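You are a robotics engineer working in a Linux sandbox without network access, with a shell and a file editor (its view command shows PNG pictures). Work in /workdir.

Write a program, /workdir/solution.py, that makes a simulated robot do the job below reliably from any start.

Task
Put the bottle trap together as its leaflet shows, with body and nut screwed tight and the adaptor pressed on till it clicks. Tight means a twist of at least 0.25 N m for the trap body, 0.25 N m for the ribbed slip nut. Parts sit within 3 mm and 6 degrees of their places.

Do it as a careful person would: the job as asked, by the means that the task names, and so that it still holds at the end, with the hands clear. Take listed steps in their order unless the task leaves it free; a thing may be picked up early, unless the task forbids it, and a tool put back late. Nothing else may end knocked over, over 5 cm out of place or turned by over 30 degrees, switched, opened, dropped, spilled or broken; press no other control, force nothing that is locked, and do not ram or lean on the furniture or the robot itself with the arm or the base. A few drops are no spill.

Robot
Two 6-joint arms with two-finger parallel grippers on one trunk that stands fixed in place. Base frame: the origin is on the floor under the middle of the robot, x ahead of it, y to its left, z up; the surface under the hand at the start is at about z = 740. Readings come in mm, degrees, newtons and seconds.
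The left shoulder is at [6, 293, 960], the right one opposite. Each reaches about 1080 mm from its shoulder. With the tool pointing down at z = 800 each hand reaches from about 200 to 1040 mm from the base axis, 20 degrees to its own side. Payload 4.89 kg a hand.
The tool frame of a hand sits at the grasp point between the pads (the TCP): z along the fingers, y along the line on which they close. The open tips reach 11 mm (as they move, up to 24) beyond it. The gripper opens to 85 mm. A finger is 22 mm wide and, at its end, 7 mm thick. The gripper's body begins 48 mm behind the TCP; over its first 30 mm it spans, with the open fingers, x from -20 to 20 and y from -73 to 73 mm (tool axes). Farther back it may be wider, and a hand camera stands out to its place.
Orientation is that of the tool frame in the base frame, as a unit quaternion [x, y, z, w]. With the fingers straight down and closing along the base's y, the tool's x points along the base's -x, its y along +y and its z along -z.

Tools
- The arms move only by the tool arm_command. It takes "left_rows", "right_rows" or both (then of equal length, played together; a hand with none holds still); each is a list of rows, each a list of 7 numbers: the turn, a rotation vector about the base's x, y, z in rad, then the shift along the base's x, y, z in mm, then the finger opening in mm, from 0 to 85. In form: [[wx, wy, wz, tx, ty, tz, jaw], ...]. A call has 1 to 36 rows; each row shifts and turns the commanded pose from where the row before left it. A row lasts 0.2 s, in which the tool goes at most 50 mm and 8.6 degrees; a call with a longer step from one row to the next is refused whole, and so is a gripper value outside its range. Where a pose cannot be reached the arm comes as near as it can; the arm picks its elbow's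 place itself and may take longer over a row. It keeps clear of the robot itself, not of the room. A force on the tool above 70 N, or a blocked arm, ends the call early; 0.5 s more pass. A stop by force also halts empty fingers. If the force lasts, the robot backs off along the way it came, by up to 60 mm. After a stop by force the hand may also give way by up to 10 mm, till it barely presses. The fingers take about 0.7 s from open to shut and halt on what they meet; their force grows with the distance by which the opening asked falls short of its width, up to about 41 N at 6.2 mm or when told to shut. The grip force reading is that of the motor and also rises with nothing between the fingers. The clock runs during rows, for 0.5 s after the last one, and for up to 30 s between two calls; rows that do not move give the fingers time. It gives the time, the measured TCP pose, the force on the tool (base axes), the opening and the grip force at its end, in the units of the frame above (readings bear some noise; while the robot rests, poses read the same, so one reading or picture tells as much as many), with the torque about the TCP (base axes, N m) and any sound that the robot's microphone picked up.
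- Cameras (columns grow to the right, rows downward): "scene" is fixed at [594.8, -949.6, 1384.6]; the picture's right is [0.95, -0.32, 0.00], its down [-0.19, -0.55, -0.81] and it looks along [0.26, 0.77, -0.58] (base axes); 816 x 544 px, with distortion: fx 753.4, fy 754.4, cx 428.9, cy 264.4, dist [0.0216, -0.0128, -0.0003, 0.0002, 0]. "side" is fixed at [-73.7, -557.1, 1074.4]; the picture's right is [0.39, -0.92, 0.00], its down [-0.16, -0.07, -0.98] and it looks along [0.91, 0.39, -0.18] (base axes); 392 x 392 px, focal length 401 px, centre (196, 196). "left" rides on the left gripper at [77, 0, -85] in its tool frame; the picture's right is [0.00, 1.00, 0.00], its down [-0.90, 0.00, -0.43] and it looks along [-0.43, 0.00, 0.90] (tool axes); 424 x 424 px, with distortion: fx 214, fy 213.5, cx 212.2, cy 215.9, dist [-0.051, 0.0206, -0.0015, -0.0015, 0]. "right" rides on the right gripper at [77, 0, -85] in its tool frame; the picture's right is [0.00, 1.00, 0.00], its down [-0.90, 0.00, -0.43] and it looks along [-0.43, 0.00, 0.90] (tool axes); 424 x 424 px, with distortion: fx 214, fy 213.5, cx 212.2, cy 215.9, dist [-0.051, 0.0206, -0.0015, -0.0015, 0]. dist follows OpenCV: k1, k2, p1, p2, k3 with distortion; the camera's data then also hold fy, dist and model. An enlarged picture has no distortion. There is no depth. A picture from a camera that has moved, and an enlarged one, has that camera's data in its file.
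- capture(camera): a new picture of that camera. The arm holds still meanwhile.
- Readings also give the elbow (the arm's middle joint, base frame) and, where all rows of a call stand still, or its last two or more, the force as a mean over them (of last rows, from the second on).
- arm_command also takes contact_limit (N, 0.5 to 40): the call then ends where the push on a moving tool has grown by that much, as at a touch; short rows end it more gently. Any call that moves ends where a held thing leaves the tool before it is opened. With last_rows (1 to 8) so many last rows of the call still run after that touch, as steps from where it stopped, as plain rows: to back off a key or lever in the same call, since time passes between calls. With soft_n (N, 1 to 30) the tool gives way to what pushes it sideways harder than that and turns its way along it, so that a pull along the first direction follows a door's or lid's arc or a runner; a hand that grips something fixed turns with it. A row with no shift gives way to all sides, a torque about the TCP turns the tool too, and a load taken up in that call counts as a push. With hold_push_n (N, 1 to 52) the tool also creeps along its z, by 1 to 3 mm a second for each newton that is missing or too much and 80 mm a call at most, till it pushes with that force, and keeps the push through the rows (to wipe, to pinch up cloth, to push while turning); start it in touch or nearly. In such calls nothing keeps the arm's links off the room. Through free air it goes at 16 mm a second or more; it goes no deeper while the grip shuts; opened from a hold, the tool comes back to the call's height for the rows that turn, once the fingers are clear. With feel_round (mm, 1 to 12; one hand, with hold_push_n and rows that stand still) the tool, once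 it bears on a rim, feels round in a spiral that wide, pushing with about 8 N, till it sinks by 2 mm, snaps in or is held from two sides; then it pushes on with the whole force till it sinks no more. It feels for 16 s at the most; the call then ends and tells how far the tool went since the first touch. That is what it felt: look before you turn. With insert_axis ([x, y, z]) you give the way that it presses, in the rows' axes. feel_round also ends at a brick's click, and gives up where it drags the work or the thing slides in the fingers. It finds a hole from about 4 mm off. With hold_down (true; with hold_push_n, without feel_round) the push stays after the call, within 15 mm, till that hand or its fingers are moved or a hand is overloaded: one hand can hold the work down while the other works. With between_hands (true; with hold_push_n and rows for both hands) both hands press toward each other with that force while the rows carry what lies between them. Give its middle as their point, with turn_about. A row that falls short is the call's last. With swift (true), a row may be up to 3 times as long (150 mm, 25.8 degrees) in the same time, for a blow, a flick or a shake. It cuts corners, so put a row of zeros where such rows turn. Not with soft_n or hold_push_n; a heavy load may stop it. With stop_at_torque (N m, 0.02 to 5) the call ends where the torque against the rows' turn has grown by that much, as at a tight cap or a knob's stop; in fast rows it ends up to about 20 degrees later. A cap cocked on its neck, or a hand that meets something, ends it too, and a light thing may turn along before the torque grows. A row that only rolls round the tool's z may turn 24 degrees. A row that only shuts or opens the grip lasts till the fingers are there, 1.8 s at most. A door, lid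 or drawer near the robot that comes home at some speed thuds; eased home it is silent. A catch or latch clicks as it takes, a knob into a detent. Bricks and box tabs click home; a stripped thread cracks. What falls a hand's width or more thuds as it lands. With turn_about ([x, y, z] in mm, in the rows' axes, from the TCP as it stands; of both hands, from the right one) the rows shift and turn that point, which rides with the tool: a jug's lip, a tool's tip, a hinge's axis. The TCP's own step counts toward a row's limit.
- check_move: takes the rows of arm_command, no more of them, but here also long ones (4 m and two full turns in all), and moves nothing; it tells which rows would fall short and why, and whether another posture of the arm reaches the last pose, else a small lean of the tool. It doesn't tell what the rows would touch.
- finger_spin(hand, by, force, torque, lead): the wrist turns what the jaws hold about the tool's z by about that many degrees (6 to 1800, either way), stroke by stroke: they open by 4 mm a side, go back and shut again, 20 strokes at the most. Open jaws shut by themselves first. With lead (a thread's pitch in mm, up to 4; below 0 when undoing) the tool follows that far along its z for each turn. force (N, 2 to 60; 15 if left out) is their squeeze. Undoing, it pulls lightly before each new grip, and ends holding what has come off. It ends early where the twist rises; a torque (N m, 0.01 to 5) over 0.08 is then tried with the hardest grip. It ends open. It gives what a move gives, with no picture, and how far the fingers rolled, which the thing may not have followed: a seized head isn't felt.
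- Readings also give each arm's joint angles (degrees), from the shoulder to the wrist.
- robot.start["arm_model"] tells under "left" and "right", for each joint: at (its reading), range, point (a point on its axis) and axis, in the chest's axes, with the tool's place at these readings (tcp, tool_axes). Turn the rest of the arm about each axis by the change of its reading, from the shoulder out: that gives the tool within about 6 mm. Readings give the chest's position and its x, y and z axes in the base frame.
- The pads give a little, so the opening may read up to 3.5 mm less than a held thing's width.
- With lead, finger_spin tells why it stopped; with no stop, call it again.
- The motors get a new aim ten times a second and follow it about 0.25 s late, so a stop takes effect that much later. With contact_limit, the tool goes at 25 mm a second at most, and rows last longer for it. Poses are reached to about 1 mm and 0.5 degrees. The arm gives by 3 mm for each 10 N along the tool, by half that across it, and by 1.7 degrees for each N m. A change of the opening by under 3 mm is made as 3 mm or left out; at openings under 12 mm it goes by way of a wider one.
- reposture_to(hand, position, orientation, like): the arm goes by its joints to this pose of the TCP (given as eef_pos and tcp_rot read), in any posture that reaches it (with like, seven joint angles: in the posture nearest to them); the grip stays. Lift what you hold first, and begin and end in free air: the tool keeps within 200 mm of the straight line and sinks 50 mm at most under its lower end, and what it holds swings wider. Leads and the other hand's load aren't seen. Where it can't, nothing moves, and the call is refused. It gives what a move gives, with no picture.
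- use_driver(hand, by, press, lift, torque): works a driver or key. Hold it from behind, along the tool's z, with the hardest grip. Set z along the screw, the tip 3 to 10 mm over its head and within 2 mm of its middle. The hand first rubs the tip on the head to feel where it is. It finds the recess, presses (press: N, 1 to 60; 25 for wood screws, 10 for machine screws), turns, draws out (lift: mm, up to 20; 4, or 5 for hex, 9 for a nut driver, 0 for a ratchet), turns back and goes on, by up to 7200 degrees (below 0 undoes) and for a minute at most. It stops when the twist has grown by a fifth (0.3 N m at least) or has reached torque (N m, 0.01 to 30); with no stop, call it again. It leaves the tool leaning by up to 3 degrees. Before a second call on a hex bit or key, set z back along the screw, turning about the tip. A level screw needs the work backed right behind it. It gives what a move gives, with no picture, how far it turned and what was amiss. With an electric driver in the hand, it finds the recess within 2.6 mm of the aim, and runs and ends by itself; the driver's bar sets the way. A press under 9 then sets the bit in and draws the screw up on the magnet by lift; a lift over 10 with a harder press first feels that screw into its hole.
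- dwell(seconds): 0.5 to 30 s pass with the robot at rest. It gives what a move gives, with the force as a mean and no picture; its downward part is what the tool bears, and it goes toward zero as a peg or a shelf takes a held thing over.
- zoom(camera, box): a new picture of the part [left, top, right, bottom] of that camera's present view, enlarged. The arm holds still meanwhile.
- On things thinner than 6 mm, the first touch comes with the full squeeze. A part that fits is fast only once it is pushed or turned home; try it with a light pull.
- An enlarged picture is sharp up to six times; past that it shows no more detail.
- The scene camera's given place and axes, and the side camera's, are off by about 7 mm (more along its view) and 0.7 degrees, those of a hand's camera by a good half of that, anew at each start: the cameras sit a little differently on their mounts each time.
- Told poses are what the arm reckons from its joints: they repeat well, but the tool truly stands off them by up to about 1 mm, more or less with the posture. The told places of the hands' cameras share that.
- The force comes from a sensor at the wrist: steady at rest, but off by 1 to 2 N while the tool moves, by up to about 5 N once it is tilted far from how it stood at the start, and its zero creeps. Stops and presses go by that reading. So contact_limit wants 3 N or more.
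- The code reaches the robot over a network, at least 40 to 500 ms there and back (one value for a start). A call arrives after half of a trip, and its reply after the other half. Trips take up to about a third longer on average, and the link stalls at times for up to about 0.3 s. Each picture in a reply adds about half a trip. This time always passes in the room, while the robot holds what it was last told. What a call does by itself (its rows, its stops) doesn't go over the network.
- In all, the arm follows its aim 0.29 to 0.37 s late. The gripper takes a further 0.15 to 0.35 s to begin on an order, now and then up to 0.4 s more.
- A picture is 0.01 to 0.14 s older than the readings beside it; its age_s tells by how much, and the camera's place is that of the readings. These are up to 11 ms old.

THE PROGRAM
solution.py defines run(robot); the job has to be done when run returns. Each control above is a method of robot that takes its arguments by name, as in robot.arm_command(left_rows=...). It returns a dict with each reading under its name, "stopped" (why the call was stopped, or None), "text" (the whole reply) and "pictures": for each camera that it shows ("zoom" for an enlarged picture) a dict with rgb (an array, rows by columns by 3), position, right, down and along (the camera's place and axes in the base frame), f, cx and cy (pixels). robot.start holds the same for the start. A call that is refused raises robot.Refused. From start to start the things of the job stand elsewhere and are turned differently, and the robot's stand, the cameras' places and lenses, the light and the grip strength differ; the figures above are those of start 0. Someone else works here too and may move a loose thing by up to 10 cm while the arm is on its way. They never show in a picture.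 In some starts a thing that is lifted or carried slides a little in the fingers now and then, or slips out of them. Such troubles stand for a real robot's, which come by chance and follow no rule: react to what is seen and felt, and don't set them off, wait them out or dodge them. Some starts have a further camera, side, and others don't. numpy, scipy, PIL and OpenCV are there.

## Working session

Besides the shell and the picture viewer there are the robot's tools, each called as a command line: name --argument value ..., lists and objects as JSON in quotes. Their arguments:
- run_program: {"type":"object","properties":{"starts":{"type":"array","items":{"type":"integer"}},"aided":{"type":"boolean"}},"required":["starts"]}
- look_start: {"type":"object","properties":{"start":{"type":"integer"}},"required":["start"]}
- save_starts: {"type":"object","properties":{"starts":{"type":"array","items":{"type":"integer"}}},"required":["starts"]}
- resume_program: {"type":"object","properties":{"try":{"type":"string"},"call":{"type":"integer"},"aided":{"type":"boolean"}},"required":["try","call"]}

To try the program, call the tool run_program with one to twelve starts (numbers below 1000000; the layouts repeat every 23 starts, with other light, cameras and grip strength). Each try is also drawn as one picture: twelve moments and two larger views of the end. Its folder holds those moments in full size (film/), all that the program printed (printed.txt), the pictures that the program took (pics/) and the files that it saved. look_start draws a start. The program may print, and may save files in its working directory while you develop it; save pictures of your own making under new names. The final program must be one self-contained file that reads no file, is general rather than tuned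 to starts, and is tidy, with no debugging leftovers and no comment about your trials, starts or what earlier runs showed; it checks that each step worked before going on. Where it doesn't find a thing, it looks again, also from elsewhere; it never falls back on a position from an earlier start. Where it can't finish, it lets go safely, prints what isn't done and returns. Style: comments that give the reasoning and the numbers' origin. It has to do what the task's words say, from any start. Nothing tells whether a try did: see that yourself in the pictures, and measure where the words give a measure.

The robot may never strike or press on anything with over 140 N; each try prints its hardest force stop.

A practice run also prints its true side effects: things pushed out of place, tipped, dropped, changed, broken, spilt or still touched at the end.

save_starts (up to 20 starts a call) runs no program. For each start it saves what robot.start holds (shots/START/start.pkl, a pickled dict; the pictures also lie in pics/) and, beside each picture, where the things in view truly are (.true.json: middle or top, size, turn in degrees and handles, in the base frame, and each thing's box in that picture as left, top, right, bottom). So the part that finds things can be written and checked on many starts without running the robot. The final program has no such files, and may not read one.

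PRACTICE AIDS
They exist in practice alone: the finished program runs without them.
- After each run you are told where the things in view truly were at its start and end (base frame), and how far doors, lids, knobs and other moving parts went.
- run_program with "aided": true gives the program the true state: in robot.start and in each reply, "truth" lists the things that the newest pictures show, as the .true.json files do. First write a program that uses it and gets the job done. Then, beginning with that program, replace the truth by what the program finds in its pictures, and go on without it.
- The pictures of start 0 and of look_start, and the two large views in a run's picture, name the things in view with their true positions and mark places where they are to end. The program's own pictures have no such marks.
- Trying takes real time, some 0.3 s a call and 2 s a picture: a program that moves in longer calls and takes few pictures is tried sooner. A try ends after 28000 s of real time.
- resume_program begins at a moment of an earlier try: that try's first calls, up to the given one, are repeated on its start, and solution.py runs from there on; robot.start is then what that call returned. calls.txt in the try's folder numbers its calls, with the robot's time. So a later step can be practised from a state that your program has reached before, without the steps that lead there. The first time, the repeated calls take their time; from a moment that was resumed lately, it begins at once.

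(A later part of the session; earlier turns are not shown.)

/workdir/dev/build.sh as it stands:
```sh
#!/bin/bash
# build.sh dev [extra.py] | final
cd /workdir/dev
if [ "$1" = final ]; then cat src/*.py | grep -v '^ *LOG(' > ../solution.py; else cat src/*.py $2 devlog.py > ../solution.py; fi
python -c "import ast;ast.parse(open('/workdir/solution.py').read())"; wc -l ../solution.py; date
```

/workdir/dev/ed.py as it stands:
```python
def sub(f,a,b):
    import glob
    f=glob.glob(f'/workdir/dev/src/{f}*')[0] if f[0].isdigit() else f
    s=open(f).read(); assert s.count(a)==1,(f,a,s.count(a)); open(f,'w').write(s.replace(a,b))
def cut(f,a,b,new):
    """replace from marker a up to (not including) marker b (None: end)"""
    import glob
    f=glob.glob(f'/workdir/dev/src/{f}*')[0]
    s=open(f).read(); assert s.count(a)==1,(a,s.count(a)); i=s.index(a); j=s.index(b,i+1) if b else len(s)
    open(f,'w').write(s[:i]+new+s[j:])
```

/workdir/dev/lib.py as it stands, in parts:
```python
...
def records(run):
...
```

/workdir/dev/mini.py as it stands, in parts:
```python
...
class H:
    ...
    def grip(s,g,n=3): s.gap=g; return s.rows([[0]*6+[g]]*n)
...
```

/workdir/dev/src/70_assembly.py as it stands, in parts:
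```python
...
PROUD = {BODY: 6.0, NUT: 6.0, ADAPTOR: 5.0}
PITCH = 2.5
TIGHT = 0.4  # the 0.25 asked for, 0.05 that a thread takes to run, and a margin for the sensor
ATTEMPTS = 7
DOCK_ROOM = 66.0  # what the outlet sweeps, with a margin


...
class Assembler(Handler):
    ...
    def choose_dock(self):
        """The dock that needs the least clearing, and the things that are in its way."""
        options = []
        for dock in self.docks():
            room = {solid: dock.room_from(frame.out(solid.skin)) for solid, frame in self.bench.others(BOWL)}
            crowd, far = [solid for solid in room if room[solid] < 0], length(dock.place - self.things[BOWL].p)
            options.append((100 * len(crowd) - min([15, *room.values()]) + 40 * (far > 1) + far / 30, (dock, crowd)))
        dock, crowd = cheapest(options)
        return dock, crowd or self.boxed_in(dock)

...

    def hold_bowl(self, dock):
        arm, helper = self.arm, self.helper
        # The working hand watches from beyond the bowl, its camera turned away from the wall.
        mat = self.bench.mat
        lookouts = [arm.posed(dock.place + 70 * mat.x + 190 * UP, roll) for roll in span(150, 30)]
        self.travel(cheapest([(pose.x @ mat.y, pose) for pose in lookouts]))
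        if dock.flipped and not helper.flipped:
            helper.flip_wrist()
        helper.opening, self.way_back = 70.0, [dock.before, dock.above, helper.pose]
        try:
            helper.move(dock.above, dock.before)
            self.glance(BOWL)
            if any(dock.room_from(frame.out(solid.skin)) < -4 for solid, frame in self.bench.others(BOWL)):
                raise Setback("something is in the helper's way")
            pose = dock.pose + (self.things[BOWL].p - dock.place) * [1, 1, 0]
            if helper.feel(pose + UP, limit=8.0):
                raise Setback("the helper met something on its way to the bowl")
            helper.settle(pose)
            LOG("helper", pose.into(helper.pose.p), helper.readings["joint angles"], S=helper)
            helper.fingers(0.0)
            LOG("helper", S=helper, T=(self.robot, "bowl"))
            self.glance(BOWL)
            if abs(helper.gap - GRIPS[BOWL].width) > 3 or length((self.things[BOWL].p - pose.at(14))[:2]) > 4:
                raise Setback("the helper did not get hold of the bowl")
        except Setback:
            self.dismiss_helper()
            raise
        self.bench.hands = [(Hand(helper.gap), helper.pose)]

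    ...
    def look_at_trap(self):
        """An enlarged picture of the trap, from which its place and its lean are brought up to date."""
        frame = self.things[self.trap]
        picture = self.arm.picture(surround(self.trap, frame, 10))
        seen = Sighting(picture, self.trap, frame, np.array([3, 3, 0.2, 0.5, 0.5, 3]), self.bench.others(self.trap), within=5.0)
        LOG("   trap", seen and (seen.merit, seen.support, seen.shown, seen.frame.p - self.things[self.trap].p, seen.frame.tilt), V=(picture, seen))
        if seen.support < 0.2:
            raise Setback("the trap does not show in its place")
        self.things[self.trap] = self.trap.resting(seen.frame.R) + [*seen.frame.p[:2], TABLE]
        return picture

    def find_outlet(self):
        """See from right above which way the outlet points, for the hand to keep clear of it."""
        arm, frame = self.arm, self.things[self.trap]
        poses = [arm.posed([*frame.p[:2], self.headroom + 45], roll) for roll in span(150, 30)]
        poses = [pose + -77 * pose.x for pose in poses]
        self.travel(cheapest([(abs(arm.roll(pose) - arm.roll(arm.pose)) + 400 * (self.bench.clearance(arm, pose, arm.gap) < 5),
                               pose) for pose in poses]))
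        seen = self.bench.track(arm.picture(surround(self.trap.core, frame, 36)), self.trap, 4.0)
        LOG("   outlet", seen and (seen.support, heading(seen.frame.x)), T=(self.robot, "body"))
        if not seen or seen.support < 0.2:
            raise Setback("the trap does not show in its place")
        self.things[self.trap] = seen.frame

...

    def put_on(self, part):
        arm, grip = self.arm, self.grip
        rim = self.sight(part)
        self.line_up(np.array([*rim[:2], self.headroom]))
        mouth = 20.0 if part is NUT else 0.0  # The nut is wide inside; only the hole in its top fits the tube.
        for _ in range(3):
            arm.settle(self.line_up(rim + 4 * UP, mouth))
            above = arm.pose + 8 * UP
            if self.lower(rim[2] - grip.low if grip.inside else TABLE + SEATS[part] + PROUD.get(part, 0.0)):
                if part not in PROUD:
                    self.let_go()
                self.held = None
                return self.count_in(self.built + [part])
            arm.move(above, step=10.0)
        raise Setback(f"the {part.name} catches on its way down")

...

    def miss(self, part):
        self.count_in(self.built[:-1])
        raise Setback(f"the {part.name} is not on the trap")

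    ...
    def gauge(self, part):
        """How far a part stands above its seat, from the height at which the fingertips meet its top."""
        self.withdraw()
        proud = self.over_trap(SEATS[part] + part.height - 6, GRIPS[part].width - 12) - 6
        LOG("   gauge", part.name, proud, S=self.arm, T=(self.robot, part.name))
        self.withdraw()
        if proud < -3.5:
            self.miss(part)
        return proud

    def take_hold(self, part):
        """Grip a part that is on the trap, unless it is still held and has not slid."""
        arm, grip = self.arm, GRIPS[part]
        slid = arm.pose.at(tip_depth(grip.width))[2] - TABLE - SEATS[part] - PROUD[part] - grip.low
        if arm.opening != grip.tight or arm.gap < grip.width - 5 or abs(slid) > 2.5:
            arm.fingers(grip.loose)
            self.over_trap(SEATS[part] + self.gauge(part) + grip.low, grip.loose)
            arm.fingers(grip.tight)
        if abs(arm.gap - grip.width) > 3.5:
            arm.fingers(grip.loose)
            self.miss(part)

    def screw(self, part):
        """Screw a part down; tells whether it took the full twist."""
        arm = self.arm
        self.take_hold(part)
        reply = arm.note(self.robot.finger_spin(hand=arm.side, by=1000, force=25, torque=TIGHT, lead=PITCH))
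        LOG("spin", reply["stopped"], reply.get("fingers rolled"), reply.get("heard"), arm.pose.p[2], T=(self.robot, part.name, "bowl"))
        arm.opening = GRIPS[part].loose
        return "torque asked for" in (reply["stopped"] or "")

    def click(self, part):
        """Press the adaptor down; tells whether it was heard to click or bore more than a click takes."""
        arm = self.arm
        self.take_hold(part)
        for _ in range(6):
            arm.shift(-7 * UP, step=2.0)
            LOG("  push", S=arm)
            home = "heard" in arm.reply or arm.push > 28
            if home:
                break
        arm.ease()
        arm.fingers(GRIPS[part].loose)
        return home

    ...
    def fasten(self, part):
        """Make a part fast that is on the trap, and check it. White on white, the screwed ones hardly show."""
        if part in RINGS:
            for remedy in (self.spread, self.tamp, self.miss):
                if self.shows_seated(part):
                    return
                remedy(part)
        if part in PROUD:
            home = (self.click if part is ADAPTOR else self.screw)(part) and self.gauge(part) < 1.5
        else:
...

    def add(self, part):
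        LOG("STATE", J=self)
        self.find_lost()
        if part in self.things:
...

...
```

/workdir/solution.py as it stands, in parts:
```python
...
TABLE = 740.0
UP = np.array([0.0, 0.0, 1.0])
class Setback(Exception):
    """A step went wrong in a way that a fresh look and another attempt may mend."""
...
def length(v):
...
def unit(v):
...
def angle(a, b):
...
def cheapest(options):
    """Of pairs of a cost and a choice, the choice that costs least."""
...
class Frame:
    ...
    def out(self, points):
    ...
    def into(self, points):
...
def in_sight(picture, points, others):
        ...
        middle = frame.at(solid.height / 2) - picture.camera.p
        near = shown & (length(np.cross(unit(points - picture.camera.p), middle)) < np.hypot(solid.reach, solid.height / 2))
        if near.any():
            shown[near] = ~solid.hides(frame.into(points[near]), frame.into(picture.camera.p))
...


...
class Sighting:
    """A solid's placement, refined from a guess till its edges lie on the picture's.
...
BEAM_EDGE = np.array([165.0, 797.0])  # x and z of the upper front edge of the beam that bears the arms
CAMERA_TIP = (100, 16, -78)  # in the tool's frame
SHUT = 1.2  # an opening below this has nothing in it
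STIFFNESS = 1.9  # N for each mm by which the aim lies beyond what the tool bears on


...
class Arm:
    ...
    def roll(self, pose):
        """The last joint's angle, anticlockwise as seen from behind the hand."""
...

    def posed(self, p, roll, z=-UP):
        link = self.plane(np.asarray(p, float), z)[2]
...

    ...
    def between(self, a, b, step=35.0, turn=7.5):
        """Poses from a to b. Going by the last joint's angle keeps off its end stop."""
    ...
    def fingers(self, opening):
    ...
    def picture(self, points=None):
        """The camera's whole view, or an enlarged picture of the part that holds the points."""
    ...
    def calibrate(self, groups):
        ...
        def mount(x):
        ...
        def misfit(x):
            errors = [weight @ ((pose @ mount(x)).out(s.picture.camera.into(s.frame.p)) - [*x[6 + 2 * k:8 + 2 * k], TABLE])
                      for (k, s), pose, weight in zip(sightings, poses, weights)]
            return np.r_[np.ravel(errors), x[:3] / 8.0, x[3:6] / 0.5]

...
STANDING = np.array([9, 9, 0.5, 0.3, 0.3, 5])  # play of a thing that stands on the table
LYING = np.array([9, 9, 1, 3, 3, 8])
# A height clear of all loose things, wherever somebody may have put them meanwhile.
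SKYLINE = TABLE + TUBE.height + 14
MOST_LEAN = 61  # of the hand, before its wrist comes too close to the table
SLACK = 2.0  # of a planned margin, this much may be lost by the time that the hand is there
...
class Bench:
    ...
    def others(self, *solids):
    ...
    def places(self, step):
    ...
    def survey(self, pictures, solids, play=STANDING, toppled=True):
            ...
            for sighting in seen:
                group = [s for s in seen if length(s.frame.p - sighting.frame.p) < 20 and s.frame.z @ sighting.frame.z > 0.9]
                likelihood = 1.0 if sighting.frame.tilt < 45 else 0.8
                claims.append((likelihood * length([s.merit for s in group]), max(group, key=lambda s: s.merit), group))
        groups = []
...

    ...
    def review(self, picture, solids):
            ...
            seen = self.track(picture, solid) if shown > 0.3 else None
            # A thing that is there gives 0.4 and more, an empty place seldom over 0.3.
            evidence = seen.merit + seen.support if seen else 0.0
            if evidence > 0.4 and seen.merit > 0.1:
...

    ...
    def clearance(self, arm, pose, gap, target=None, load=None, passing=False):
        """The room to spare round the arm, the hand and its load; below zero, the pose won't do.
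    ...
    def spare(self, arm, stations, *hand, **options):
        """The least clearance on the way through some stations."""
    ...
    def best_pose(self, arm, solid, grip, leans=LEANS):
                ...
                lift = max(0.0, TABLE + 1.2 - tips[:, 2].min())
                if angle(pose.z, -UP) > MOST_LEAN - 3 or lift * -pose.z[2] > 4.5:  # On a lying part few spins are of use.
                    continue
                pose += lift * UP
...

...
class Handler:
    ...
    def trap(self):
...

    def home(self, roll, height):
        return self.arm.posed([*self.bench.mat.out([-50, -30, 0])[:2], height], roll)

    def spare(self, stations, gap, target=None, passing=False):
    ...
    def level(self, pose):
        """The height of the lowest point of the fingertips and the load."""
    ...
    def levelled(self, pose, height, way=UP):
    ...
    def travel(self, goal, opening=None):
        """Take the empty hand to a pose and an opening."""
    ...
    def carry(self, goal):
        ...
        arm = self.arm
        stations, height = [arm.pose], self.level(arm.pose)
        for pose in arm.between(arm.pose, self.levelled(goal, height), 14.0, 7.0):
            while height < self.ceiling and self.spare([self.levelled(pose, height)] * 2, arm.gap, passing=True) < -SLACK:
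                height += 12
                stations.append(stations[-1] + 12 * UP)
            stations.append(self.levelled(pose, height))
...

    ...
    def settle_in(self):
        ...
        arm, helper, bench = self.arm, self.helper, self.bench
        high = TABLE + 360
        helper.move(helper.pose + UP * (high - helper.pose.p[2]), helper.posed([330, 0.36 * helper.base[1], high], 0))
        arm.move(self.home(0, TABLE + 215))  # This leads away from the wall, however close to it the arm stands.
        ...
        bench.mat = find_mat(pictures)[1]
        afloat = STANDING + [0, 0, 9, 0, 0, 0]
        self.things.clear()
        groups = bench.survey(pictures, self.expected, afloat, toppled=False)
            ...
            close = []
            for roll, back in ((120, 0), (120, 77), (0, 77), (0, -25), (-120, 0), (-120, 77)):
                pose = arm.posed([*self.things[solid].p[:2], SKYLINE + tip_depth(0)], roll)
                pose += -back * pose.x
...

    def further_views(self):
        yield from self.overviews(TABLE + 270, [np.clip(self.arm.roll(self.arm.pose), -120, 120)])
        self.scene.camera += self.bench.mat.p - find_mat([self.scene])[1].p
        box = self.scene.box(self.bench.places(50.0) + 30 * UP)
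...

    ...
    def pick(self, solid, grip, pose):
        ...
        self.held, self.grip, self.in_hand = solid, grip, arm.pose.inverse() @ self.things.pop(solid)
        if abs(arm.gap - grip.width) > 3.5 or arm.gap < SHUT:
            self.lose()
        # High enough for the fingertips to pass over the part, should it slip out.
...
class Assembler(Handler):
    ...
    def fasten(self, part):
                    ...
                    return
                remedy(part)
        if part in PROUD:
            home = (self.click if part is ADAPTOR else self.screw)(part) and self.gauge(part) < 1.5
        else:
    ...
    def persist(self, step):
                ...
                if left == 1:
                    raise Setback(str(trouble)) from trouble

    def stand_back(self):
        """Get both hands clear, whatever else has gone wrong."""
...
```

```bash
cd /workdir/dev; python - <<'E'
from ed import *
sub('30','''        near = shown & (length(np.cross(unit(points - picture.camera.p), middle)) < np.hypot(solid.reach, solid.height / 2))
''','''        passes_by = length(np.cross(unit(points - picture.camera.p), middle))
        near = shown & (passes_by < np.hypot(solid.reach, solid.height / 2))
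''')
sub('35','''            errors = [weight @ ((pose @ mount(x)).out(s.picture.camera.into(s.frame.p)) - [*x[6 + 2 * k:8 + 2 * k], TABLE])
                      for (k, s), pose, weight in zip(sightings, poses, weights)]
''','''            places = x[6:].reshape(-1, 2)
            errors = [weight @ ((pose @ mount(x)).out(s.picture.camera.into(s.frame.p)) - [*places[k], TABLE])
                      for (k, s), pose, weight in zip(sightings, poses, weights)]
            # The mount as given is off by no more than some 8 mm and half a degree.
''')
sub('40','''                group = [s for s in seen if length(s.frame.p - sighting.frame.p) < 20 and s.frame.z @ sighting.frame.z > 0.9]
''','''                group = [s for s in seen
                         if length(s.frame.p - sighting.frame.p) < 20 and s.frame.z @ sighting.frame.z > 0.9]
''')
sub('40','''                if angle(pose.z, -UP) > MOST_LEAN - 3 or lift * -pose.z[2] > 4.5:  # On a lying part few spins are of use.
''','''                # On a lying part, most spins put the hand or a finger into the table.
                if angle(pose.z, -UP) > MOST_LEAN - 3 or lift * -pose.z[2] > 4.5:
''')
sub('40','''            # A thing that is there gives 0.4 and more, an empty place seldom over 0.3.
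''','''            # Chance matches make up 0.3 at the most; just above that, nothing is decided.
''')
sub('60','''        stations, height = [arm.pose], self.level(arm.pose)
        for pose in arm.between(arm.pose, self.levelled(goal, height), 14.0, 7.0):
            while height < self.ceiling and self.spare([self.levelled(pose, height)] * 2, arm.gap, passing=True) < -SLACK:
''','''        stations, height = [arm.pose], self.level(arm.pose)
        for pose in arm.between(arm.pose, self.levelled(goal, height), 14.0, 7.0):
            while (height < self.ceiling
                   and self.spare([self.levelled(pose, height)] * 2, arm.gap, passing=True) < -SLACK):
''')
sub('70','''        seen = Sighting(picture, self.trap, frame, np.array([3, 3, 0.2, 0.5, 0.5, 3]), self.bench.others(self.trap), within=5.0)
''','''        seen = Sighting(picture, self.trap, frame, MOORED, self.bench.others(self.trap), within=5.0)
''')
sub('70','''DOCK_ROOM = 66.0  # what the outlet sweeps, with a margin
''','''DOCK_ROOM = 66.0  # the radius that the outlet sweeps, with a margin
MOORED = np.array([3, 3, 0.2, 0.5, 0.5, 3])  # play of the trap in the helper's hand, which gives a little
''')
sub('70','''        self.travel(cheapest([(abs(arm.roll(pose) - arm.roll(arm.pose)) + 400 * (self.bench.clearance(arm, pose, arm.gap) < 5),
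                               pose) for pose in poses]))
''','''        self.travel(min(poses, key=lambda pose: (self.bench.clearance(arm, pose, arm.gap) < 5, arm.turn_to(pose))))
''')
sub('35','''    def posed(self''','''    def turn_to(self, pose):
        return abs(self.roll(pose) - self.roll(self.pose))

    def posed(self''')
import re,glob
for f in glob.glob('src/*.py'):
    s=open(f).read()
    s2=re.sub(r'abs\(arm\.roll\((\w+)\) - arm\.roll\(arm\.pose\)\)',r'arm.turn_to(\1)',s)
    if s2!=s: open(f,'w').write(s2);print(f)
sub('40','''                        turn = arm.turn_to(pose)
                        options.append((turn / 20 + 150 * abs(pose.y[2]) - min(spare, 20), pose))
''','''                        # Fingers that close level count most, then room, then a short turn of the wrist.
                        options.append((150 * abs(pose.y[2]) - min(spare, 20) + arm.turn_to(pose) / 20, pose))
''')
sub('35','''CAMERA_TIP = (100, 16, -78)  # in the tool's frame
''','''CAMERA_TIP = (100, 16, -78)  # its housing's outer corner, in the tool's frame
CAMERA_OUT = 77.0  # how far its lens is from the tool's axis
''')
sub('60','''            for roll, back in ((120, 0), (120, 77), (0, 77), (0, -25), (-120, 0), (-120, 77)):
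''','''            for roll, back in ((120, 0), (120, CAMERA_OUT), (0, CAMERA_OUT), (0, -25), (-120, 0), (-120, CAMERA_OUT)):
''')
sub('70','pose + -77 * pose.x','pose + -CAMERA_OUT * pose.x')
sub('70','''PITCH = 2.5
''','''PITCH = 2.5  # of both threads
''')
sub('70','''ATTEMPTS = 7
''','''CLICK = 28.0  # more than the 24 N that the firmest push fit takes
HOME = 1.5  # how far a part may stand above its seat: half of what the task allows
ATTEMPTS = 7
''')
s=open('src/70_assembly.py').read()
s=s.replace("self.gauge(part) < 1.5","self.gauge(part) < HOME").replace("arm.push > 28","arm.push > CLICK")
open('src/70_assembly.py','w').write(s)
sub('70','''        """Screw a part down; tells whether it took the full twist."""
''','''        """Screw a part down its two turns, with most of a third to spare; tells whether it took the full twist."""
''')
sub('70','''        if proud < -3.5:
''','''        if proud < -3.5:  # The fingers went past where its top would be.
''')
sub('70','''            options.append((100 * len(crowd)''','''            # Each thing that has to be moved costs more than all the room or distance that a dock saves.
            options.append((100 * len(crowd)''')
sub('70','''    def hold_bowl(self, dock):
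''','''    def hold_bowl(self, dock):
        """Bring the helper's fingers round the bowl, and see that they have it."""
''')
sub('70','''    def put_on(self, part):
''','''    def put_on(self, part):
        """Set the held part on the trap. One that is to be screwed or pressed stays in the fingers."""
''')
sub('70','''    def add(self, part):
''','''    def add(self, part):
        """Fit the next part, from wherever an earlier attempt has left it."""
''')
sub('70','''    def miss(self, part):
''','''    def miss(self, part):
        """Count the last part as loose again, so that it is looked for on the table."""
''')
sub('60','''        high = TABLE + 360
''','''        high = TABLE + 360  # above the leaflet
''')
sub('60','''        afloat = STANDING + [0, 0, 9, 0, 0, 0]
''','''        afloat = STANDING + [0, 0, 9, 0, 0, 0]  # The camera's height is not yet known either.
''')
sub('60','''    def home(self, roll, height):
''','''    def home(self, roll, height):
        """A pose over the mat, drawn a little away from the leaflet and the wall."""
''')
sub('60','''    def further_views(self):
''','''    def further_views(self):
        """From high over the mat, then from the scene camera, whose place the mat corrects, then all round."""
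''')
sub('60','''        if abs(arm.gap - grip.width) > 3.5 or arm.gap < SHUT:
''','''        if abs(arm.gap - grip.width) > PAD_GIVE or arm.gap < SHUT:
''')
sub('70','''        if abs(arm.gap - grip.width) > 3.5:
''','''        if abs(arm.gap - grip.width) > PAD_GIVE:
''')
sub('35','''SHUT = 1.2  # an opening below this has nothing in it
''','''SHUT = 1.2  # an opening below this has nothing in it
PAD_GIVE = 3.5  # by how much the opening may read off a held thing's width
''')
sub('40','''LYING = np.array([9, 9, 1, 3, 3, 8])
''','''LYING = np.array([9, 9, 1, 3, 3, 8])  # and of one that has toppled
''')
E
./build.sh final; awk 'length>120{print FILENAME": "FNR": "length": "$0}' ../solution.py; grep -n "#" ../solution.py | grep -v -- "----" | cut -c1-170 | wc -l; sed -n '/^# Grips/,/^class Picture/p' ../solution.py; cat /tmp/a.txt /tmp/b.txt | wc -l; grep -h '!!!\|Error' /tmp/a.txt /tmp/b.txt
```

```text
src/40_room.py
src/60_job.py
src/70_assembly.py
1753 ../solution.py
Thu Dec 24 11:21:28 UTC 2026
95
# Grips
# ---------------------------------------------------------------------------

class Grip:
    """How a part is held: between the heights low and high, with the fingers width apart, off its axis by offset."""

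    def __init__(self, low, high, width, offset=0.0, inside=False):
        self.low, self.high, self.width, self.offset, self.inside = low, high, width, offset, inside
        self.loose = width + (-10.0 if inside else 12.5 if offset else 16.0)
        # 9 mm short of the width gives the full squeeze; shutting further would flick a slipping part away.
        self.tight = width + 3.0 if inside else max(0.0, width - 9.0)

    def pose(self, spin, lean):
        """The tool in the part's frame. It leans about a point up the pads, which are 22 wide."""
        R, up = about("z", spin) @ about("y", 180 + lean), min(8.0, (self.high - self.low) / 2)
        cos, sin = np.cos(np.radians(lean)), np.sin(np.radians(lean))
        height = up * cos + (self.low + 11 * abs(sin) if cos > 0 else self.high - 11 * abs(sin))
        # A ring is so low that only the lower corners of leaning fingers get at it.
        corner = 11 * sin * unit(R[:, 0] * [1, 1, 0]) if self.offset else 0.0
        return Frame(height * UP + self.offset * R[:, 1] + corner - (tip_depth(self.width) - up) * R[:, 2], R)


# On the four outer corners of the fingers the soft rings stay round and centre
# themselves. They stand out 3 mm under the tips, so that they are over their
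# neck before the tips meet its rim. The nut is held high, to keep the palm off the tube.
GRIPS = {BOWL: Grip(43, 56, 52), SIEVE: Grip(55, 70, 17), SEAL: Grip(2.7, 7, 34.5, inside=True),
         BODY: Grip(65, 80, 39), TUBE: Grip(68, 90, 32), WASHER: Grip(3, 7, 10.7, inside=True),
         NUT: Grip(13.5, 22, 49), ADAPTOR: Grip(19, 36, 49)}
# A pinch of its wall makes a ring oval, but will do to move it, also with the hand leaning.
CARRYING = {**GRIPS, SEAL: Grip(1.5, 7, 4.5, offset=27), WASHER: Grip(1.5, 7, 4.5, offset=15.5), NUT: Grip(3, 22, 49)}
BY_THE_FOOT = {BOWL: Grip(0, 26, 52), SIEVE: Grip(0, 19, 44), BODY: Grip(0, 16, 60.5), TUBE: Grip(0, 30, 32),
               NUT: Grip(0, 20, 49), ADAPTOR: Grip(0, 14, 40.5)}


# ---------------------------------------------------------------------------
# Seeing
# ---------------------------------------------------------------------------

class Picture:
143
```

```bash
cd /workdir/dev; sed -i 's/^BY_THE_FOOT = /# For a part that has fallen so that its top cannot be got at.\nBY_THE_FOOT = /' src/20_shapes.py; ./build.sh final; python - <<'E'
from lib import *
for k,kw,r in records('../runs/035_start90'):
    if k=='finger_spin': print(kw); print(r['text'][:900]); print({a:b for a,b in r.items() if a not in('text','pictures','truth','arm_model') and not a.startswith(('left','chest'))}); break
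E
grep -h "spin\|gauge" ../runs/035_start90/log.txt | cut -c1-330; grep -n "finger_spin" ../runs/035_start90/calls.txt | cut -c1-400; grep -n "left the" ../runs/035_start91/calls.txt | cut -c1-300; ls ../runs/035_start90 | grep -v pkl; sed -n 20,30p ../runs/035_start91/calls.txt | cut -c1-250
```

```text
1754 ../solution.py
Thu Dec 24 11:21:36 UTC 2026
{'hand': 'right', 'by': 1000, 'force': 25, 'torque': 0.4, 'lead': 2.5}
time_s: 282.6
left_eef_pos: [610.4, -265.6, 756.9]
left_tcp_rot: [0.293, 0.709, -0.243, 0.593]
left_force: [2.8, -0.1, -0.6]
left_mean force: [2.56, -0.18, -0.53]
left_wrist_torque: [0.01, -0.05, -0.23]
left_finger_gap: 51.5
left_gripper_force: 35.5
left_joint angles: [41.6, 78.8, 0.0, 71.5, 229.9, 87.0, -0.7]
left_elbow: [366.8, 137.8, 1042.9]
right_eef_pos: [621.5, -276.0, 869.7]
right_tcp_rot: [0.009, 1.0, -0.001, -0.006]
right_force: [0.2, -0.1, -0.1]
right_mean force: [0.28, 0.4, -0.09]
right_wrist_torque: [0.03, 0.04, 0.0]
right_finger_gap: 58.8
right_gripper_force: 0.1
right_joint angles: [1.1, 21.8, 0.0, 106.2, 127.3, 90.1, 2.1]
right_elbow: [218.0, -409.9, 1355.0]
chest position: [-0.1, -0.1, 960.0]
chest axes: [[1.0, 0.0, 0.0], [0.0, 1.0, 0.0], [0.0, 0.0, 1.0]]
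fingers rolled: 724.0
strokes: 7
stopped: the twist at the wrist rose to the torque asked for
{'stopped': 'the twist at the wrist rose to the torque asked for', 'time_s': 282.6, 'right_eef_pos': [621.5, -276.0, 869.7], 'right_tcp_rot': [0.009, 1.0, -0.001, -0.006], 'right_force': [0.2, -0.1, -0.1], 'right_mean force': [0.28, 0.4, -0.09], 'right_wrist_torque': [0.03, 0.04, 0.0], 'right_finger_gap': 58.8, 'right_gripper_force': 0.1, 'right_joint angles': [1.1, 21.8, 0.0, 106.2, 127.3, 90.1, 2.1], 'right_elbow': [218.0, -409.9, 1355.0], 'fingers rolled': 724.0, 'strokes': 7}
spin the twist at the wrist rose to the torque asked for 724.00 None 869.70 {bowl [621, -276] y85.0 t0 [740, 796]} {body [609, -284] y-144.0 t0 [781, 861]}
 gauge body -0.47 | #114 t289 z884.9 F[-0.1, 0.7, 1.3] Tz0.02 g26.8/0  the force on the tool chang  {body [609, -284] y-144.0 t0 [781, 861]}
spin the twist at the wrist rose to the torque asked for 739.00 None 885.60 {bowl [620, -275] y85.0 t0 [740, 796]} {nut [620, -275] y-76.0 t0 [849, 872]}
 gauge nut -0.48 | #191 t484 z894.7 F[0.2, 0, 1.3] Tz0.02 g37.2/0  the force on the tool chang  {nut [620, -275] y-76.0 t0 [849, 872]}
 gauge adaptor -0.28 | #221 t536 z971.8 F[0.1, -0.1, 0.9] Tz0.00 g36.8/1  the force on the tool chang  {adaptor [620, -275] y0.0 t0 [913, 949]}
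109:109 282.6 s finger_spin
186:186 474.2 s finger_spin
calls.txt
film
film.png
log.txt
pics
printed.txt
solution.py
20 59.1 s zoom
21 63.9 s arm_command
22 66.8 s arm_command
23 67.4 s capture
24 68.4 s zoom
25 73.5 s arm_command
26 76.4 s arm_command
27 78.5 s arm_command
28 79.0 s capture
29 81.0 s arm_command
30 83.2 s arm_command
```

```bash
cd /workdir/dev; python - <<'E'
from ed import *
sub('70','''                    raise Setback(str(trouble)) from trouble
''','''                    raise Setback(str(trouble)) from trouble
                print(f"Trying again: {trouble}.")
''')
sub('70','''                    return
                remedy(part)
''','''                    return
                print(f"The {part.name} does not show at its seat.")
                remedy(part)
''')
E
./build.sh final; grep -n "LOG\|open(\|truth\|pickle" ../solution.py; sed -n '/    def fasten/,$p' ../solution.py
```

```text
1756 ../solution.py
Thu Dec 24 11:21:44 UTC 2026
    def fasten(self, part):
        """Make a part fast that is on the trap, and check it. White on white, the screwed ones hardly show."""
        if part in RINGS:
            for remedy in (self.spread, self.tamp, self.miss):
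                if self.shows_seated(part):
                    return
                print(f"The {part.name} does not show at its seat.")
                remedy(part)
        if part in PROUD:
            home = (self.click if part is ADAPTOR else self.screw)(part) and self.gauge(part) < HOME
        else:
            home = self.shows_seated(part) or self.gauge(part) < HOME
        if not home:
            raise Setback(f"the {part.name} is not home")
        if part is BODY:
            self.find_outlet()

    def add(self, part):
        """Fit the next part, from wherever an earlier attempt has left it."""
        self.find_lost()
        if part in self.things:
            self.fetch(part)
            self.put_on(part)
        elif part not in self.built:  # It is nowhere on the table, so it may have fallen onto the trap.
            self.count_in(self.built + [part])
        self.fasten(part)

    def release(self):
        """Have the helper let go, and see that the trap stands by itself."""
        self.arm.fingers(70.0)
        self.dismiss_helper()
        self.look_at_trap()

    def persist(self, step):
        """Try a step till it works, starting afresh with an empty hand after each setback."""
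        for left in range(ATTEMPTS, 0, -1):
            try:
                self.empty_hand()
                return step()
            except (Setback, self.robot.Refused) as trouble:
                if left == 1:
                    raise Setback(str(trouble)) from trouble
                print(f"Trying again: {trouble}.")

    def stand_back(self):
        """Get both hands clear, whatever else has gone wrong."""
        for step in (self.empty_hand, lambda: self.travel(self.home(0, TABLE + 330)), self.dismiss_helper):
            for _ in range(2):
                with suppress(Setback, self.robot.Refused):
                    step()
                    break


def run(robot):
    job = Assembler(robot)
    to_do = [("find the parts", job.settle_in), ("hold the bowl", job.moor),
             *((f"fit the {part.name}", partial(job.add, part)) for part in PARTS[1:]),
             ("leave the trap standing", job.release)]
    try:
        while to_do:
            job.persist(to_do[0][1])
            del to_do[0]
    except Setback as trouble:
        print(f"Not done: {', '.join(words for words, _ in to_do)}. Reason: {trouble}.")
    finally:
        job.stand_back()
```

run_program --starts '[1003,1004,1005,1006,1007,1008,1009,1010,1011,1012,1013,1014]'

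```text
start 1003: the program ran to its end; ended at 259 s after 95 calls; force stops 0; side effects: none; picture: runs/036_start1003/film.png
truly, at the start (base frame, mm): trap bowl middle [688.0, 388.0, 768.0], turned 18.0 degrees; scrap sieve middle [414.0, 385.0, 775.0], turned -168.0 degrees; bowl seal middle [513.0, 449.0, 743.0], turned -90.0 degrees; inlet tube middle [478.0, 348.0, 785.0], turned -36.0 degrees; tube washer middle [678.0, 536.0, 743.0], turned -51.0 degrees; trap body middle [382.0, 460.0, 780.0], turned 176.0 degrees; ribbed slip nut middle [549.0, 533.0, 752.0], turned -121.0 degrees; waste adaptor middle [458.0, 253.0, 758.0], turned -77.0 degrees; wooden linen tray middle [580.0, 30.0, 751.0], turned -90.0 degrees; hand towel middle [512.0, -183.0, 760.0], its own corners [[606.0, -142.0, 741.0], [519.0, -99.0, 741.0], [403.0, -292.0, 741.0], [510.0, -159.0, 768.0]], 24% lying open
truly, at the end (base frame, mm): trap bowl middle [359.0, 215.0, 768.0], turned 18.0 degrees; scrap sieve middle [414.0, 385.0, 775.0], turned -168.0 degrees; bowl seal middle [513.0, 449.0, 743.0], turned -90.0 degrees; inlet tube middle [478.0, 348.0, 785.0], turned -36.0 degrees; tube washer middle [678.0, 536.0, 743.0], turned -51.0 degrees; trap body middle [382.0, 460.0, 780.0], turned 176.0 degrees; ribbed slip nut middle [549.0, 533.0, 752.0], turned -121.0 degrees; waste adaptor middle [458.0, 253.0, 758.0], turned -77.0 degrees; hand towel middle [512.0, -183.0, 760.0], its own corners [[606.0, -142.0, 741.0], [519.0, -99.0, 741.0], [403.0, -292.0, 741.0], [510.0, -159.0, 768.0]], 24% lying open; wooden linen tray middle [592.0, 36.0, 751.0], turned -92.0 degrees
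Trying again: something has been moved.
Trying again: the bowl is the other way round.
Trying again: the helper met something on its way to the bowl.
Trying again: the helper met something on its way to the bowl.
Trying again: the helper met something on its way to the bowl.
Trying again: the helper met something on its way to the bowl.
Not done: hold the bowl, fit the sieve, fit the seal, fit the body, fit the tube, fit the washer, fit the nut, fit the adaptor, leave the trap standing. Reason: the helper met something on its way to the bowl.

start 1004: the program ran to its end; ended at 759 s after 295 calls; force stops 0; side effects: none; picture: runs/036_start1004/film.png
truly, at the start (base frame, mm): trap bowl middle [853.0, -271.0, 768.0], turned -178.0 degrees; scrap sieve middle [947.0, -353.0, 775.0], turned -29.0 degrees; bowl seal middle [941.0, -143.0, 743.0], turned 130.0 degrees; inlet tube middle [755.0, -60.0, 785.0], turned -15.0 degrees; tube washer middle [776.0, -204.0, 743.0], turned 51.0 degrees; trap body middle [1070.0, -157.0, 780.0], turned -47.0 degrees; ribbed slip nut middle [874.0, -21.0, 752.0], turned 155.0 degrees; waste adaptor middle [718.0, -124.0, 758.0], turned 11.0 degrees; wooden linen tray middle [679.0, -424.0, 751.0], turned -135.0 degrees; hand towel middle [480.0, -527.0, 760.0], its own corners [[575.0, -564.0, 741.0], [544.0, -472.0, 741.0], [325.0, -527.0, 741.0], [496.0, -508.0, 768.0]], 24% lying open
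truly, at the end (base frame, mm): trap bowl middle [814.0, -5.0, 768.0], turned -160.0 degrees; scrap sieve middle [814.0, -4.0, 779.0], turned -105.0 degrees; bowl seal middle [814.0, -5.0, 777.0], turned -51.0 degrees; inlet tube middle [814.0, -4.0, 884.0], turned -119.0 degrees; tube washer middle [814.0, -4.0, 864.0], turned 62.0 degrees; trap body middle [804.0, -14.0, 821.0], turned -138.0 degrees; ribbed slip nut middle [814.0, -5.0, 860.0], turned 80.0 degrees; waste adaptor middle [814.0, -4.0, 931.0], turned 29.0 degrees; wooden linen tray middle [679.0, -424.0, 751.0], turned -135.0 degrees
Trying again: something has been moved.
The washer does not show at its seat.
The washer does not show at its seat.

start 1005: the program ran to its end; ended at 640 s after 244 calls; force stops 0; side effects: none; picture: runs/036_start1005/film.png
truly, at the start (base frame, mm): trap bowl middle [556.0, 526.0, 768.0], turned 113.0 degrees; scrap sieve middle [738.0, 338.0, 775.0], turned -166.0 degrees; bowl seal middle [685.0, 557.0, 743.0], turned 10.0 degrees; inlet tube middle [646.0, 315.0, 785.0], turned -22.0 degrees; tube washer middle [701.0, 438.0, 743.0], turned -97.0 degrees; trap body middle [804.0, 424.0, 780.0], turned -16.0 degrees; ribbed slip nut middle [876.0, 277.0, 752.0], turned 53.0 degrees; waste adaptor middle [533.0, 325.0, 758.0], turned 65.0 degrees; hand towel middle [662.0, -132.0, 760.0], its own corners [[756.0, -92.0, 741.0], [669.0, -49.0, 741.0], [553.0, -242.0, 741.0], [660.0, -108.0, 768.0]], 24% lying open; wooden linen tray middle [730.0, 80.0, 751.0], turned -90.0 degrees
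truly, at the end (base frame, mm): trap bowl middle [527.0, 305.0, 768.0], turned 91.0 degrees; scrap sieve middle [527.0, 305.0, 779.0], turned 148.0 degrees; bowl seal middle [527.0, 305.0, 777.0], turned -101.0 degrees; inlet tube middle [527.0, 305.0, 884.0], turned -54.0 degrees; tube washer middle [527.0, 305.0, 864.0], turned -113.0 degrees; trap body middle [537.0, 294.0, 821.0], turned -48.0 degrees; ribbed slip nut middle [527.0, 305.0, 860.0], turned 16.0 degrees; waste adaptor middle [527.0, 305.0, 931.0], turned 39.0 degrees; hand towel middle [662.0, -132.0, 760.0], its own corners [[756.0, -92.0, 741.0], [669.0, -49.0, 741.0], [553.0, -242.0, 741.0], [660.0, -108.0, 768.0]], 24% lying open; wooden linen tray middle [730.0, 80.0, 751.0], turned -90.0 degrees
Trying again: something has been moved.

start 1006: the program ran to its end; ended at 646 s after 278 calls; force stops 0; side effects: none; picture: runs/036_start1006/film.png
truly, at the start (base frame, mm): trap bowl middle [757.0, 336.0, 768.0], turned 128.0 degrees; scrap sieve middle [609.0, 458.0, 775.0], turned -96.0 degrees; bowl seal middle [732.0, 477.0, 743.0], turned 70.0 degrees; inlet tube middle [602.0, 211.0, 785.0], turned -31.0 degrees; tube washer middle [710.0, 258.0, 743.0], turned 7.0 degrees; trap body middle [536.0, 424.0, 780.0], turned -96.0 degrees; ribbed slip nut middle [618.0, 379.0, 752.0], turned 158.0 degrees; waste adaptor middle [530.0, 231.0, 758.0], turned -9.0 degrees; wooden linen tray middle [680.0, 30.0, 751.0], turned -90.0 degrees; hand towel middle [612.0, -183.0, 760.0], its own corners [[706.0, -142.0, 741.0], [619.0, -99.0, 741.0], [503.0, -292.0, 741.0], [610.0, -159.0, 768.0]], 24% lying open
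truly, at the end (base frame, mm): trap bowl middle [479.0, 305.0, 768.0], turned 129.0 degrees; scrap sieve middle [479.0, 305.0, 779.0], turned 174.0 degrees; bowl seal middle [479.0, 305.0, 777.0], turned -42.0 degrees; inlet tube middle [478.0, 305.0, 884.0], turned 59.0 degrees; tube washer middle [479.0, 305.0, 864.0], turned -1.0 degrees; trap body middle [478.0, 291.0, 821.0], turned -94.0 degrees; ribbed slip nut middle [479.0, 305.0, 860.0], turned 149.0 degrees; waste adaptor middle [478.0, 305.0, 931.0], turned -3.0 degrees; hand towel middle [612.0, -183.0, 760.0], its own corners [[706.0, -142.0, 741.0], [619.0, -99.0, 741.0], [503.0, -292.0, 741.0], [610.0, -159.0, 768.0]], 24% lying open; wooden linen tray middle [680.0, 30.0, 751.0], turned -90.0 degrees
Trying again: the washer is not in the fingers.

start 1007: the program ran to its end; ended at 551 s after 229 calls; force stops 0; side effects: none; picture: runs/036_start1007/film.png
truly, at the start (base frame, mm): trap bowl middle [766.0, -191.0, 768.0], turned -39.0 degrees; scrap sieve middle [932.0, -317.0, 775.0], turned 63.0 degrees; bowl seal middle [870.0, -116.0, 743.0], turned 74.0 degrees; inlet tube middle [982.0, -199.0, 785.0], turned -33.0 degrees; tube washer middle [907.0, -411.0, 743.0], turned 96.0 degrees; trap body middle [842.0, -291.0, 780.0], turned 37.0 degrees; ribbed slip nut middle [848.0, -497.0, 752.0], turned -118.0 degrees; waste adaptor middle [700.0, -261.0, 758.0], turned -97.0 degrees; hand towel middle [445.0, -633.0, 760.0], its own corners [[540.0, -671.0, 741.0], [509.0, -579.0, 741.0], [290.0, -633.0, 741.0], [460.0, -614.0, 768.0]], 24% lying open; wooden linen tray middle [643.0, -530.0, 751.0], turned -135.0 degrees
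truly, at the end (base frame, mm): trap bowl middle [754.0, -139.0, 768.0], turned -39.0 degrees; scrap sieve middle [754.0, -139.0, 779.0], turned -13.0 degrees; bowl seal middle [753.0, -140.0, 777.0], turned 72.0 degrees; inlet tube middle [754.0, -139.0, 884.0], turned -78.0 degrees; tube washer middle [755.0, -139.0, 864.0], turned 101.0 degrees; trap body middle [765.0, -130.0, 821.0], turned 38.0 degrees; ribbed slip nut middle [754.0, -139.0, 860.0], turned -120.0 degrees; waste adaptor middle [754.0, -139.0, 931.0], turned -103.0 degrees; wooden linen tray middle [643.0, -530.0, 751.0], turned -135.0 degrees
Trying again: something has been moved.

start 1008: the program ran to its end; ended at 543 s after 225 calls; force stops 0; side effects: none; picture: runs/036_start1008/film.png
truly, at the start (base frame, mm): trap bowl middle [808.0, -245.0, 768.0], turned -20.0 degrees; scrap sieve middle [1046.0, -437.0, 775.0], turned 5.0 degrees; bowl seal middle [942.0, -300.0, 743.0], turned 130.0 degrees; inlet tube middle [857.0, -554.0, 785.0], turned 148.0 degrees; tube washer middle [813.0, -438.0, 743.0], turned -57.0 degrees; trap body middle [881.0, -165.0, 780.0], turned 173.0 degrees; ribbed slip nut middle [835.0, -359.0, 752.0], turned -146.0 degrees; waste adaptor middle [688.0, -360.0, 758.0], turned 136.0 degrees; wooden linen tray middle [679.0, -637.0, 751.0], turned -135.0 degrees; hand towel middle [480.0, -739.0, 760.0], its own corners [[575.0, -777.0, 741.0], [544.0, -685.0, 741.0], [325.0, -739.0, 741.0], [496.0, -721.0, 768.0]], 24% lying open
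truly, at the end (base frame, mm): trap bowl middle [786.0, -253.0, 768.0], turned -22.0 degrees; scrap sieve middle [785.0, -253.0, 779.0], turned -72.0 degrees; bowl seal middle [787.0, -253.0, 777.0], turned 128.0 degrees; inlet tube middle [787.0, -253.0, 884.0], turned 115.0 degrees; tube washer middle [787.0, -253.0, 864.0], turned -35.0 degrees; trap body middle [788.0, -239.0, 821.0], turned 85.0 degrees; ribbed slip nut middle [786.0, -253.0, 860.0], turned 150.0 degrees; waste adaptor middle [787.0, -253.0, 931.0], turned 136.0 degrees; wooden linen tray middle [679.0, -637.0, 751.0], turned -135.0 degrees

start 1009: the program ran to its end; ended at 658 s after 252 calls; force stops 0; side effects: none; picture: runs/036_start1009/film.png
truly, at the start (base frame, mm): trap bowl middle [800.0, -333.0, 768.0], turned -40.0 degrees; scrap sieve middle [801.0, -189.0, 775.0], turned -20.0 degrees; bowl seal middle [646.0, -212.0, 743.0], turned -156.0 degrees; inlet tube middle [871.0, -435.0, 785.0], turned 114.0 degrees; tube washer middle [937.0, -241.0, 743.0], turned -133.0 degrees; trap body middle [958.0, -375.0, 780.0], turned 127.0 degrees; ribbed slip nut middle [750.0, -392.0, 752.0], turned -29.0 degrees; waste adaptor middle [680.0, -312.0, 758.0], turned 67.0 degrees; hand towel middle [410.0, -668.0, 760.0], its own corners [[505.0, -706.0, 741.0], [473.0, -614.0, 741.0], [255.0, -668.0, 741.0], [425.0, -650.0, 768.0]], 24% lying open; wooden linen tray middle [608.0, -566.0, 751.0], turned -135.0 degrees
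truly, at the end (base frame, mm): trap bowl middle [689.0, -206.0, 768.0], turned -23.0 degrees; scrap sieve middle [689.0, -206.0, 779.0], turned -113.0 degrees; bowl seal middle [689.0, -206.0, 777.0], turned -151.0 degrees; inlet tube middle [689.0, -205.0, 884.0], turned 100.0 degrees; tube washer middle [690.0, -205.0, 864.0], turned -142.0 degrees; trap body middle [678.0, -197.0, 821.0], turned 142.0 degrees; ribbed slip nut middle [689.0, -206.0, 860.0], turned -114.0 degrees; waste adaptor middle [689.0, -205.0, 931.0], turned -22.0 degrees; wooden linen tray middle [608.0, -566.0, 751.0], turned -135.0 degrees
The washer does not show at its seat.

start 1010: the program ran to its end; ended at 548 s after 226 calls; force stops 0; side effects: none; picture: runs/036_start1010/film.png
truly, at the start (base frame, mm): trap bowl middle [664.0, -326.0, 768.0], turned 86.0 degrees; scrap sieve middle [804.0, -217.0, 775.0], turned 24.0 degrees; bowl seal middle [810.0, -77.0, 743.0], turned -138.0 degrees; inlet tube middle [818.0, -321.0, 785.0], turned -66.0 degrees; tube washer middle [753.0, -389.0, 743.0], turned 4.0 degrees; trap body middle [950.0, -213.0, 780.0], turned -44.0 degrees; ribbed slip nut middle [921.0, -357.0, 752.0], turned -49.0 degrees; waste adaptor middle [761.0, -130.0, 758.0], turned 45.0 degrees; wooden linen tray middle [608.0, -566.0, 751.0], turned -135.0 degrees; hand towel middle [410.0, -668.0, 760.0], its own corners [[505.0, -706.0, 741.0], [473.0, -614.0, 741.0], [255.0, -668.0, 741.0], [425.0, -650.0, 768.0]], 24% lying open
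truly, at the end (base frame, mm): trap bowl middle [620.0, -281.0, 768.0], turned 86.0 degrees; scrap sieve middle [619.0, -281.0, 779.0], turned -81.0 degrees; bowl seal middle [620.0, -280.0, 777.0], turned 131.0 degrees; inlet tube middle [620.0, -280.0, 884.0], turned -112.0 degrees; tube washer middle [620.0, -280.0, 864.0], turned 8.0 degrees; trap body middle [608.0, -288.0, 821.0], turned -148.0 degrees; ribbed slip nut middle [620.0, -281.0, 860.0], turned -91.0 degrees; waste adaptor middle [620.0, -280.0, 931.0], turned 15.0 degrees; wooden linen tray middle [608.0, -566.0, 751.0], turned -135.0 degrees

start 1011: the program ran to its end; ended at 626 s after 278 calls; force stops 0; side effects: none; picture: runs/036_start1011/film.png
truly, at the start (base frame, mm): trap bowl middle [851.0, -175.0, 768.0], turned 120.0 degrees; scrap sieve middle [712.0, -326.0, 775.0], turned 15.0 degrees; bowl seal middle [817.0, -353.0, 743.0], turned 134.0 degrees; inlet tube middle [1007.0, -295.0, 785.0], turned -170.0 degrees; tube washer middle [917.0, -325.0, 743.0], turned 58.0 degrees; trap body middle [623.0, -145.0, 780.0], turned -113.0 degrees; ribbed slip nut middle [931.0, -237.0, 752.0], turned 138.0 degrees; waste adaptor middle [904.0, -94.0, 758.0], turned -43.0 degrees; wooden linen tray middle [608.0, -495.0, 751.0], turned -135.0 degrees; hand towel middle [410.0, -597.0, 760.0], its own corners [[505.0, -635.0, 741.0], [473.0, -543.0, 741.0], [255.0, -598.0, 741.0], [425.0, -579.0, 768.0]], 24% lying open
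truly, at the end (base frame, mm): trap bowl middle [739.0, -88.0, 768.0], turned 121.0 degrees; scrap sieve middle [739.0, -88.0, 779.0], turned -60.0 degrees; bowl seal middle [739.0, -89.0, 777.0], turned 145.0 degrees; inlet tube middle [738.0, -88.0, 884.0], turned 144.0 degrees; tube washer middle [739.0, -88.0, 864.0], turned 88.0 degrees; trap body middle [734.0, -101.0, 821.0], turned -111.0 degrees; ribbed slip nut middle [739.0, -88.0, 860.0], turned 124.0 degrees; waste adaptor middle [738.0, -88.0, 931.0], turned -118.0 degrees; wooden linen tray middle [608.0, -495.0, 751.0], turned -135.0 degrees
Trying again: the bowl is not in the fingers.
Trying again: the bowl is the other way round.

start 1012: the program ran to its end; ended at 607 s after 235 calls; force stops 0; side effects: none; picture: runs/036_start1012/film.png
truly, at the start (base frame, mm): trap bowl middle [826.0, -227.0, 768.0], turned -31.0 degrees; scrap sieve middle [733.0, -166.0, 775.0], turned -12.0 degrees; bowl seal middle [947.0, -335.0, 743.0], turned -54.0 degrees; inlet tube middle [882.0, -109.0, 785.0], turned 115.0 degrees; tube washer middle [784.0, -344.0, 743.0], turned -15.0 degrees; trap body middle [845.0, -410.0, 780.0], turned -151.0 degrees; ribbed slip nut middle [687.0, -328.0, 752.0], turned -142.0 degrees; waste adaptor middle [664.0, -232.0, 758.0], turned 77.0 degrees; wooden linen tray middle [573.0, -530.0, 751.0], turned -135.0 degrees; hand towel middle [374.0, -633.0, 760.0], its own corners [[469.0, -670.0, 741.0], [438.0, -578.0, 741.0], [220.0, -633.0, 741.0], [390.0, -614.0, 768.0]], 24% lying open
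truly, at the end (base frame, mm): trap bowl middle [565.0, -264.0, 768.0], turned -31.0 degrees; scrap sieve middle [565.0, -263.0, 779.0], turned -133.0 degrees; bowl seal middle [565.0, -264.0, 777.0], turned -82.0 degrees; inlet tube middle [565.0, -263.0, 884.0], turned 25.0 degrees; tube washer middle [565.0, -263.0, 864.0], turned -5.0 degrees; trap body middle [553.0, -271.0, 821.0], turned -149.0 degrees; ribbed slip nut middle [565.0, -264.0, 860.0], turned -163.0 degrees; waste adaptor middle [565.0, -263.0, 931.0], turned 63.0 degrees; wooden linen tray middle [573.0, -530.0, 751.0], turned -135.0 degrees

start 1013: the program ran to its end; ended at 628 s after 249 calls; force stops 0; side effects: none; picture: runs/036_start1013/film.png
truly, at the start (base frame, mm): trap bowl middle [837.0, -133.0, 768.0], turned -136.0 degrees; scrap sieve middle [996.0, -281.0, 775.0], turned -137.0 degrees; bowl seal middle [947.0, -216.0, 743.0], turned 20.0 degrees; inlet tube middle [845.0, -229.0, 785.0], turned 35.0 degrees; tube washer middle [916.0, -353.0, 743.0], turned -47.0 degrees; trap body middle [784.0, -281.0, 780.0], turned 140.0 degrees; ribbed slip nut middle [891.0, -64.0, 752.0], turned 87.0 degrees; waste adaptor middle [841.0, -384.0, 758.0], turned -122.0 degrees; wooden linen tray middle [679.0, -495.0, 751.0], turned -135.0 degrees; hand towel middle [480.0, -597.0, 760.0], its own corners [[575.0, -635.0, 741.0], [544.0, -543.0, 741.0], [325.0, -598.0, 741.0], [496.0, -579.0, 768.0]], 24% lying open
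truly, at the end (base frame, mm): trap bowl middle [793.0, -105.0, 768.0], turned -136.0 degrees; scrap sieve middle [794.0, -106.0, 779.0], turned 141.0 degrees; bowl seal middle [793.0, -106.0, 777.0], turned -138.0 degrees; inlet tube middle [793.0, -105.0, 884.0], turned 20.0 degrees; tube washer middle [793.0, -105.0, 864.0], turned -81.0 degrees; trap body middle [780.0, -100.0, 821.0], turned 158.0 degrees; ribbed slip nut middle [793.0, -105.0, 860.0], turned 40.0 degrees; waste adaptor middle [793.0, -105.0, 931.0], turned -122.0 degrees; wooden linen tray middle [679.0, -495.0, 751.0], turned -135.0 degrees
Trying again: something has been moved.

start 1014: the program ran to its end; ended at 641 s after 250 calls; force stops 0; side effects: none; picture: runs/036_start1014/film.png
truly, at the start (base frame, mm): trap bowl middle [913.0, -190.0, 768.0], turned -8.0 degrees; scrap sieve middle [790.0, -119.0, 775.0], turned -150.0 degrees; bowl seal middle [877.0, -366.0, 743.0], turned -37.0 degrees; inlet tube middle [756.0, -289.0, 785.0], turned -81.0 degrees; tube washer middle [875.0, -105.0, 743.0], turned -76.0 degrees; trap body middle [1035.0, -264.0, 780.0], turned -87.0 degrees; ribbed slip nut middle [850.0, -263.0, 752.0], turned -37.0 degrees; waste adaptor middle [704.0, -227.0, 758.0], turned -161.0 degrees; hand towel middle [480.0, -597.0, 760.0], its own corners [[575.0, -635.0, 741.0], [544.0, -543.0, 741.0], [326.0, -598.0, 741.0], [496.0, -579.0, 768.0]], 24% lying open; wooden linen tray middle [679.0, -495.0, 751.0], turned -135.0 degrees
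truly, at the end (base frame, mm): trap bowl middle [708.0, -185.0, 768.0], turned -9.0 degrees; scrap sieve middle [708.0, -185.0, 779.0], turned 119.0 degrees; bowl seal middle [708.0, -186.0, 777.0], turned -24.0 degrees; inlet tube middle [708.0, -185.0, 884.0], turned -110.0 degrees; tube washer middle [708.0, -186.0, 864.0], turned -77.0 degrees; trap body middle [702.0, -198.0, 821.0], turned -114.0 degrees; ribbed slip nut middle [708.0, -185.0, 860.0], turned -151.0 degrees; waste adaptor middle [708.0, -185.0, 931.0], turned 164.0 degrees; wooden linen tray middle [679.0, -495.0, 751.0], turned -135.0 degrees
The washer does not show at its seat.
```

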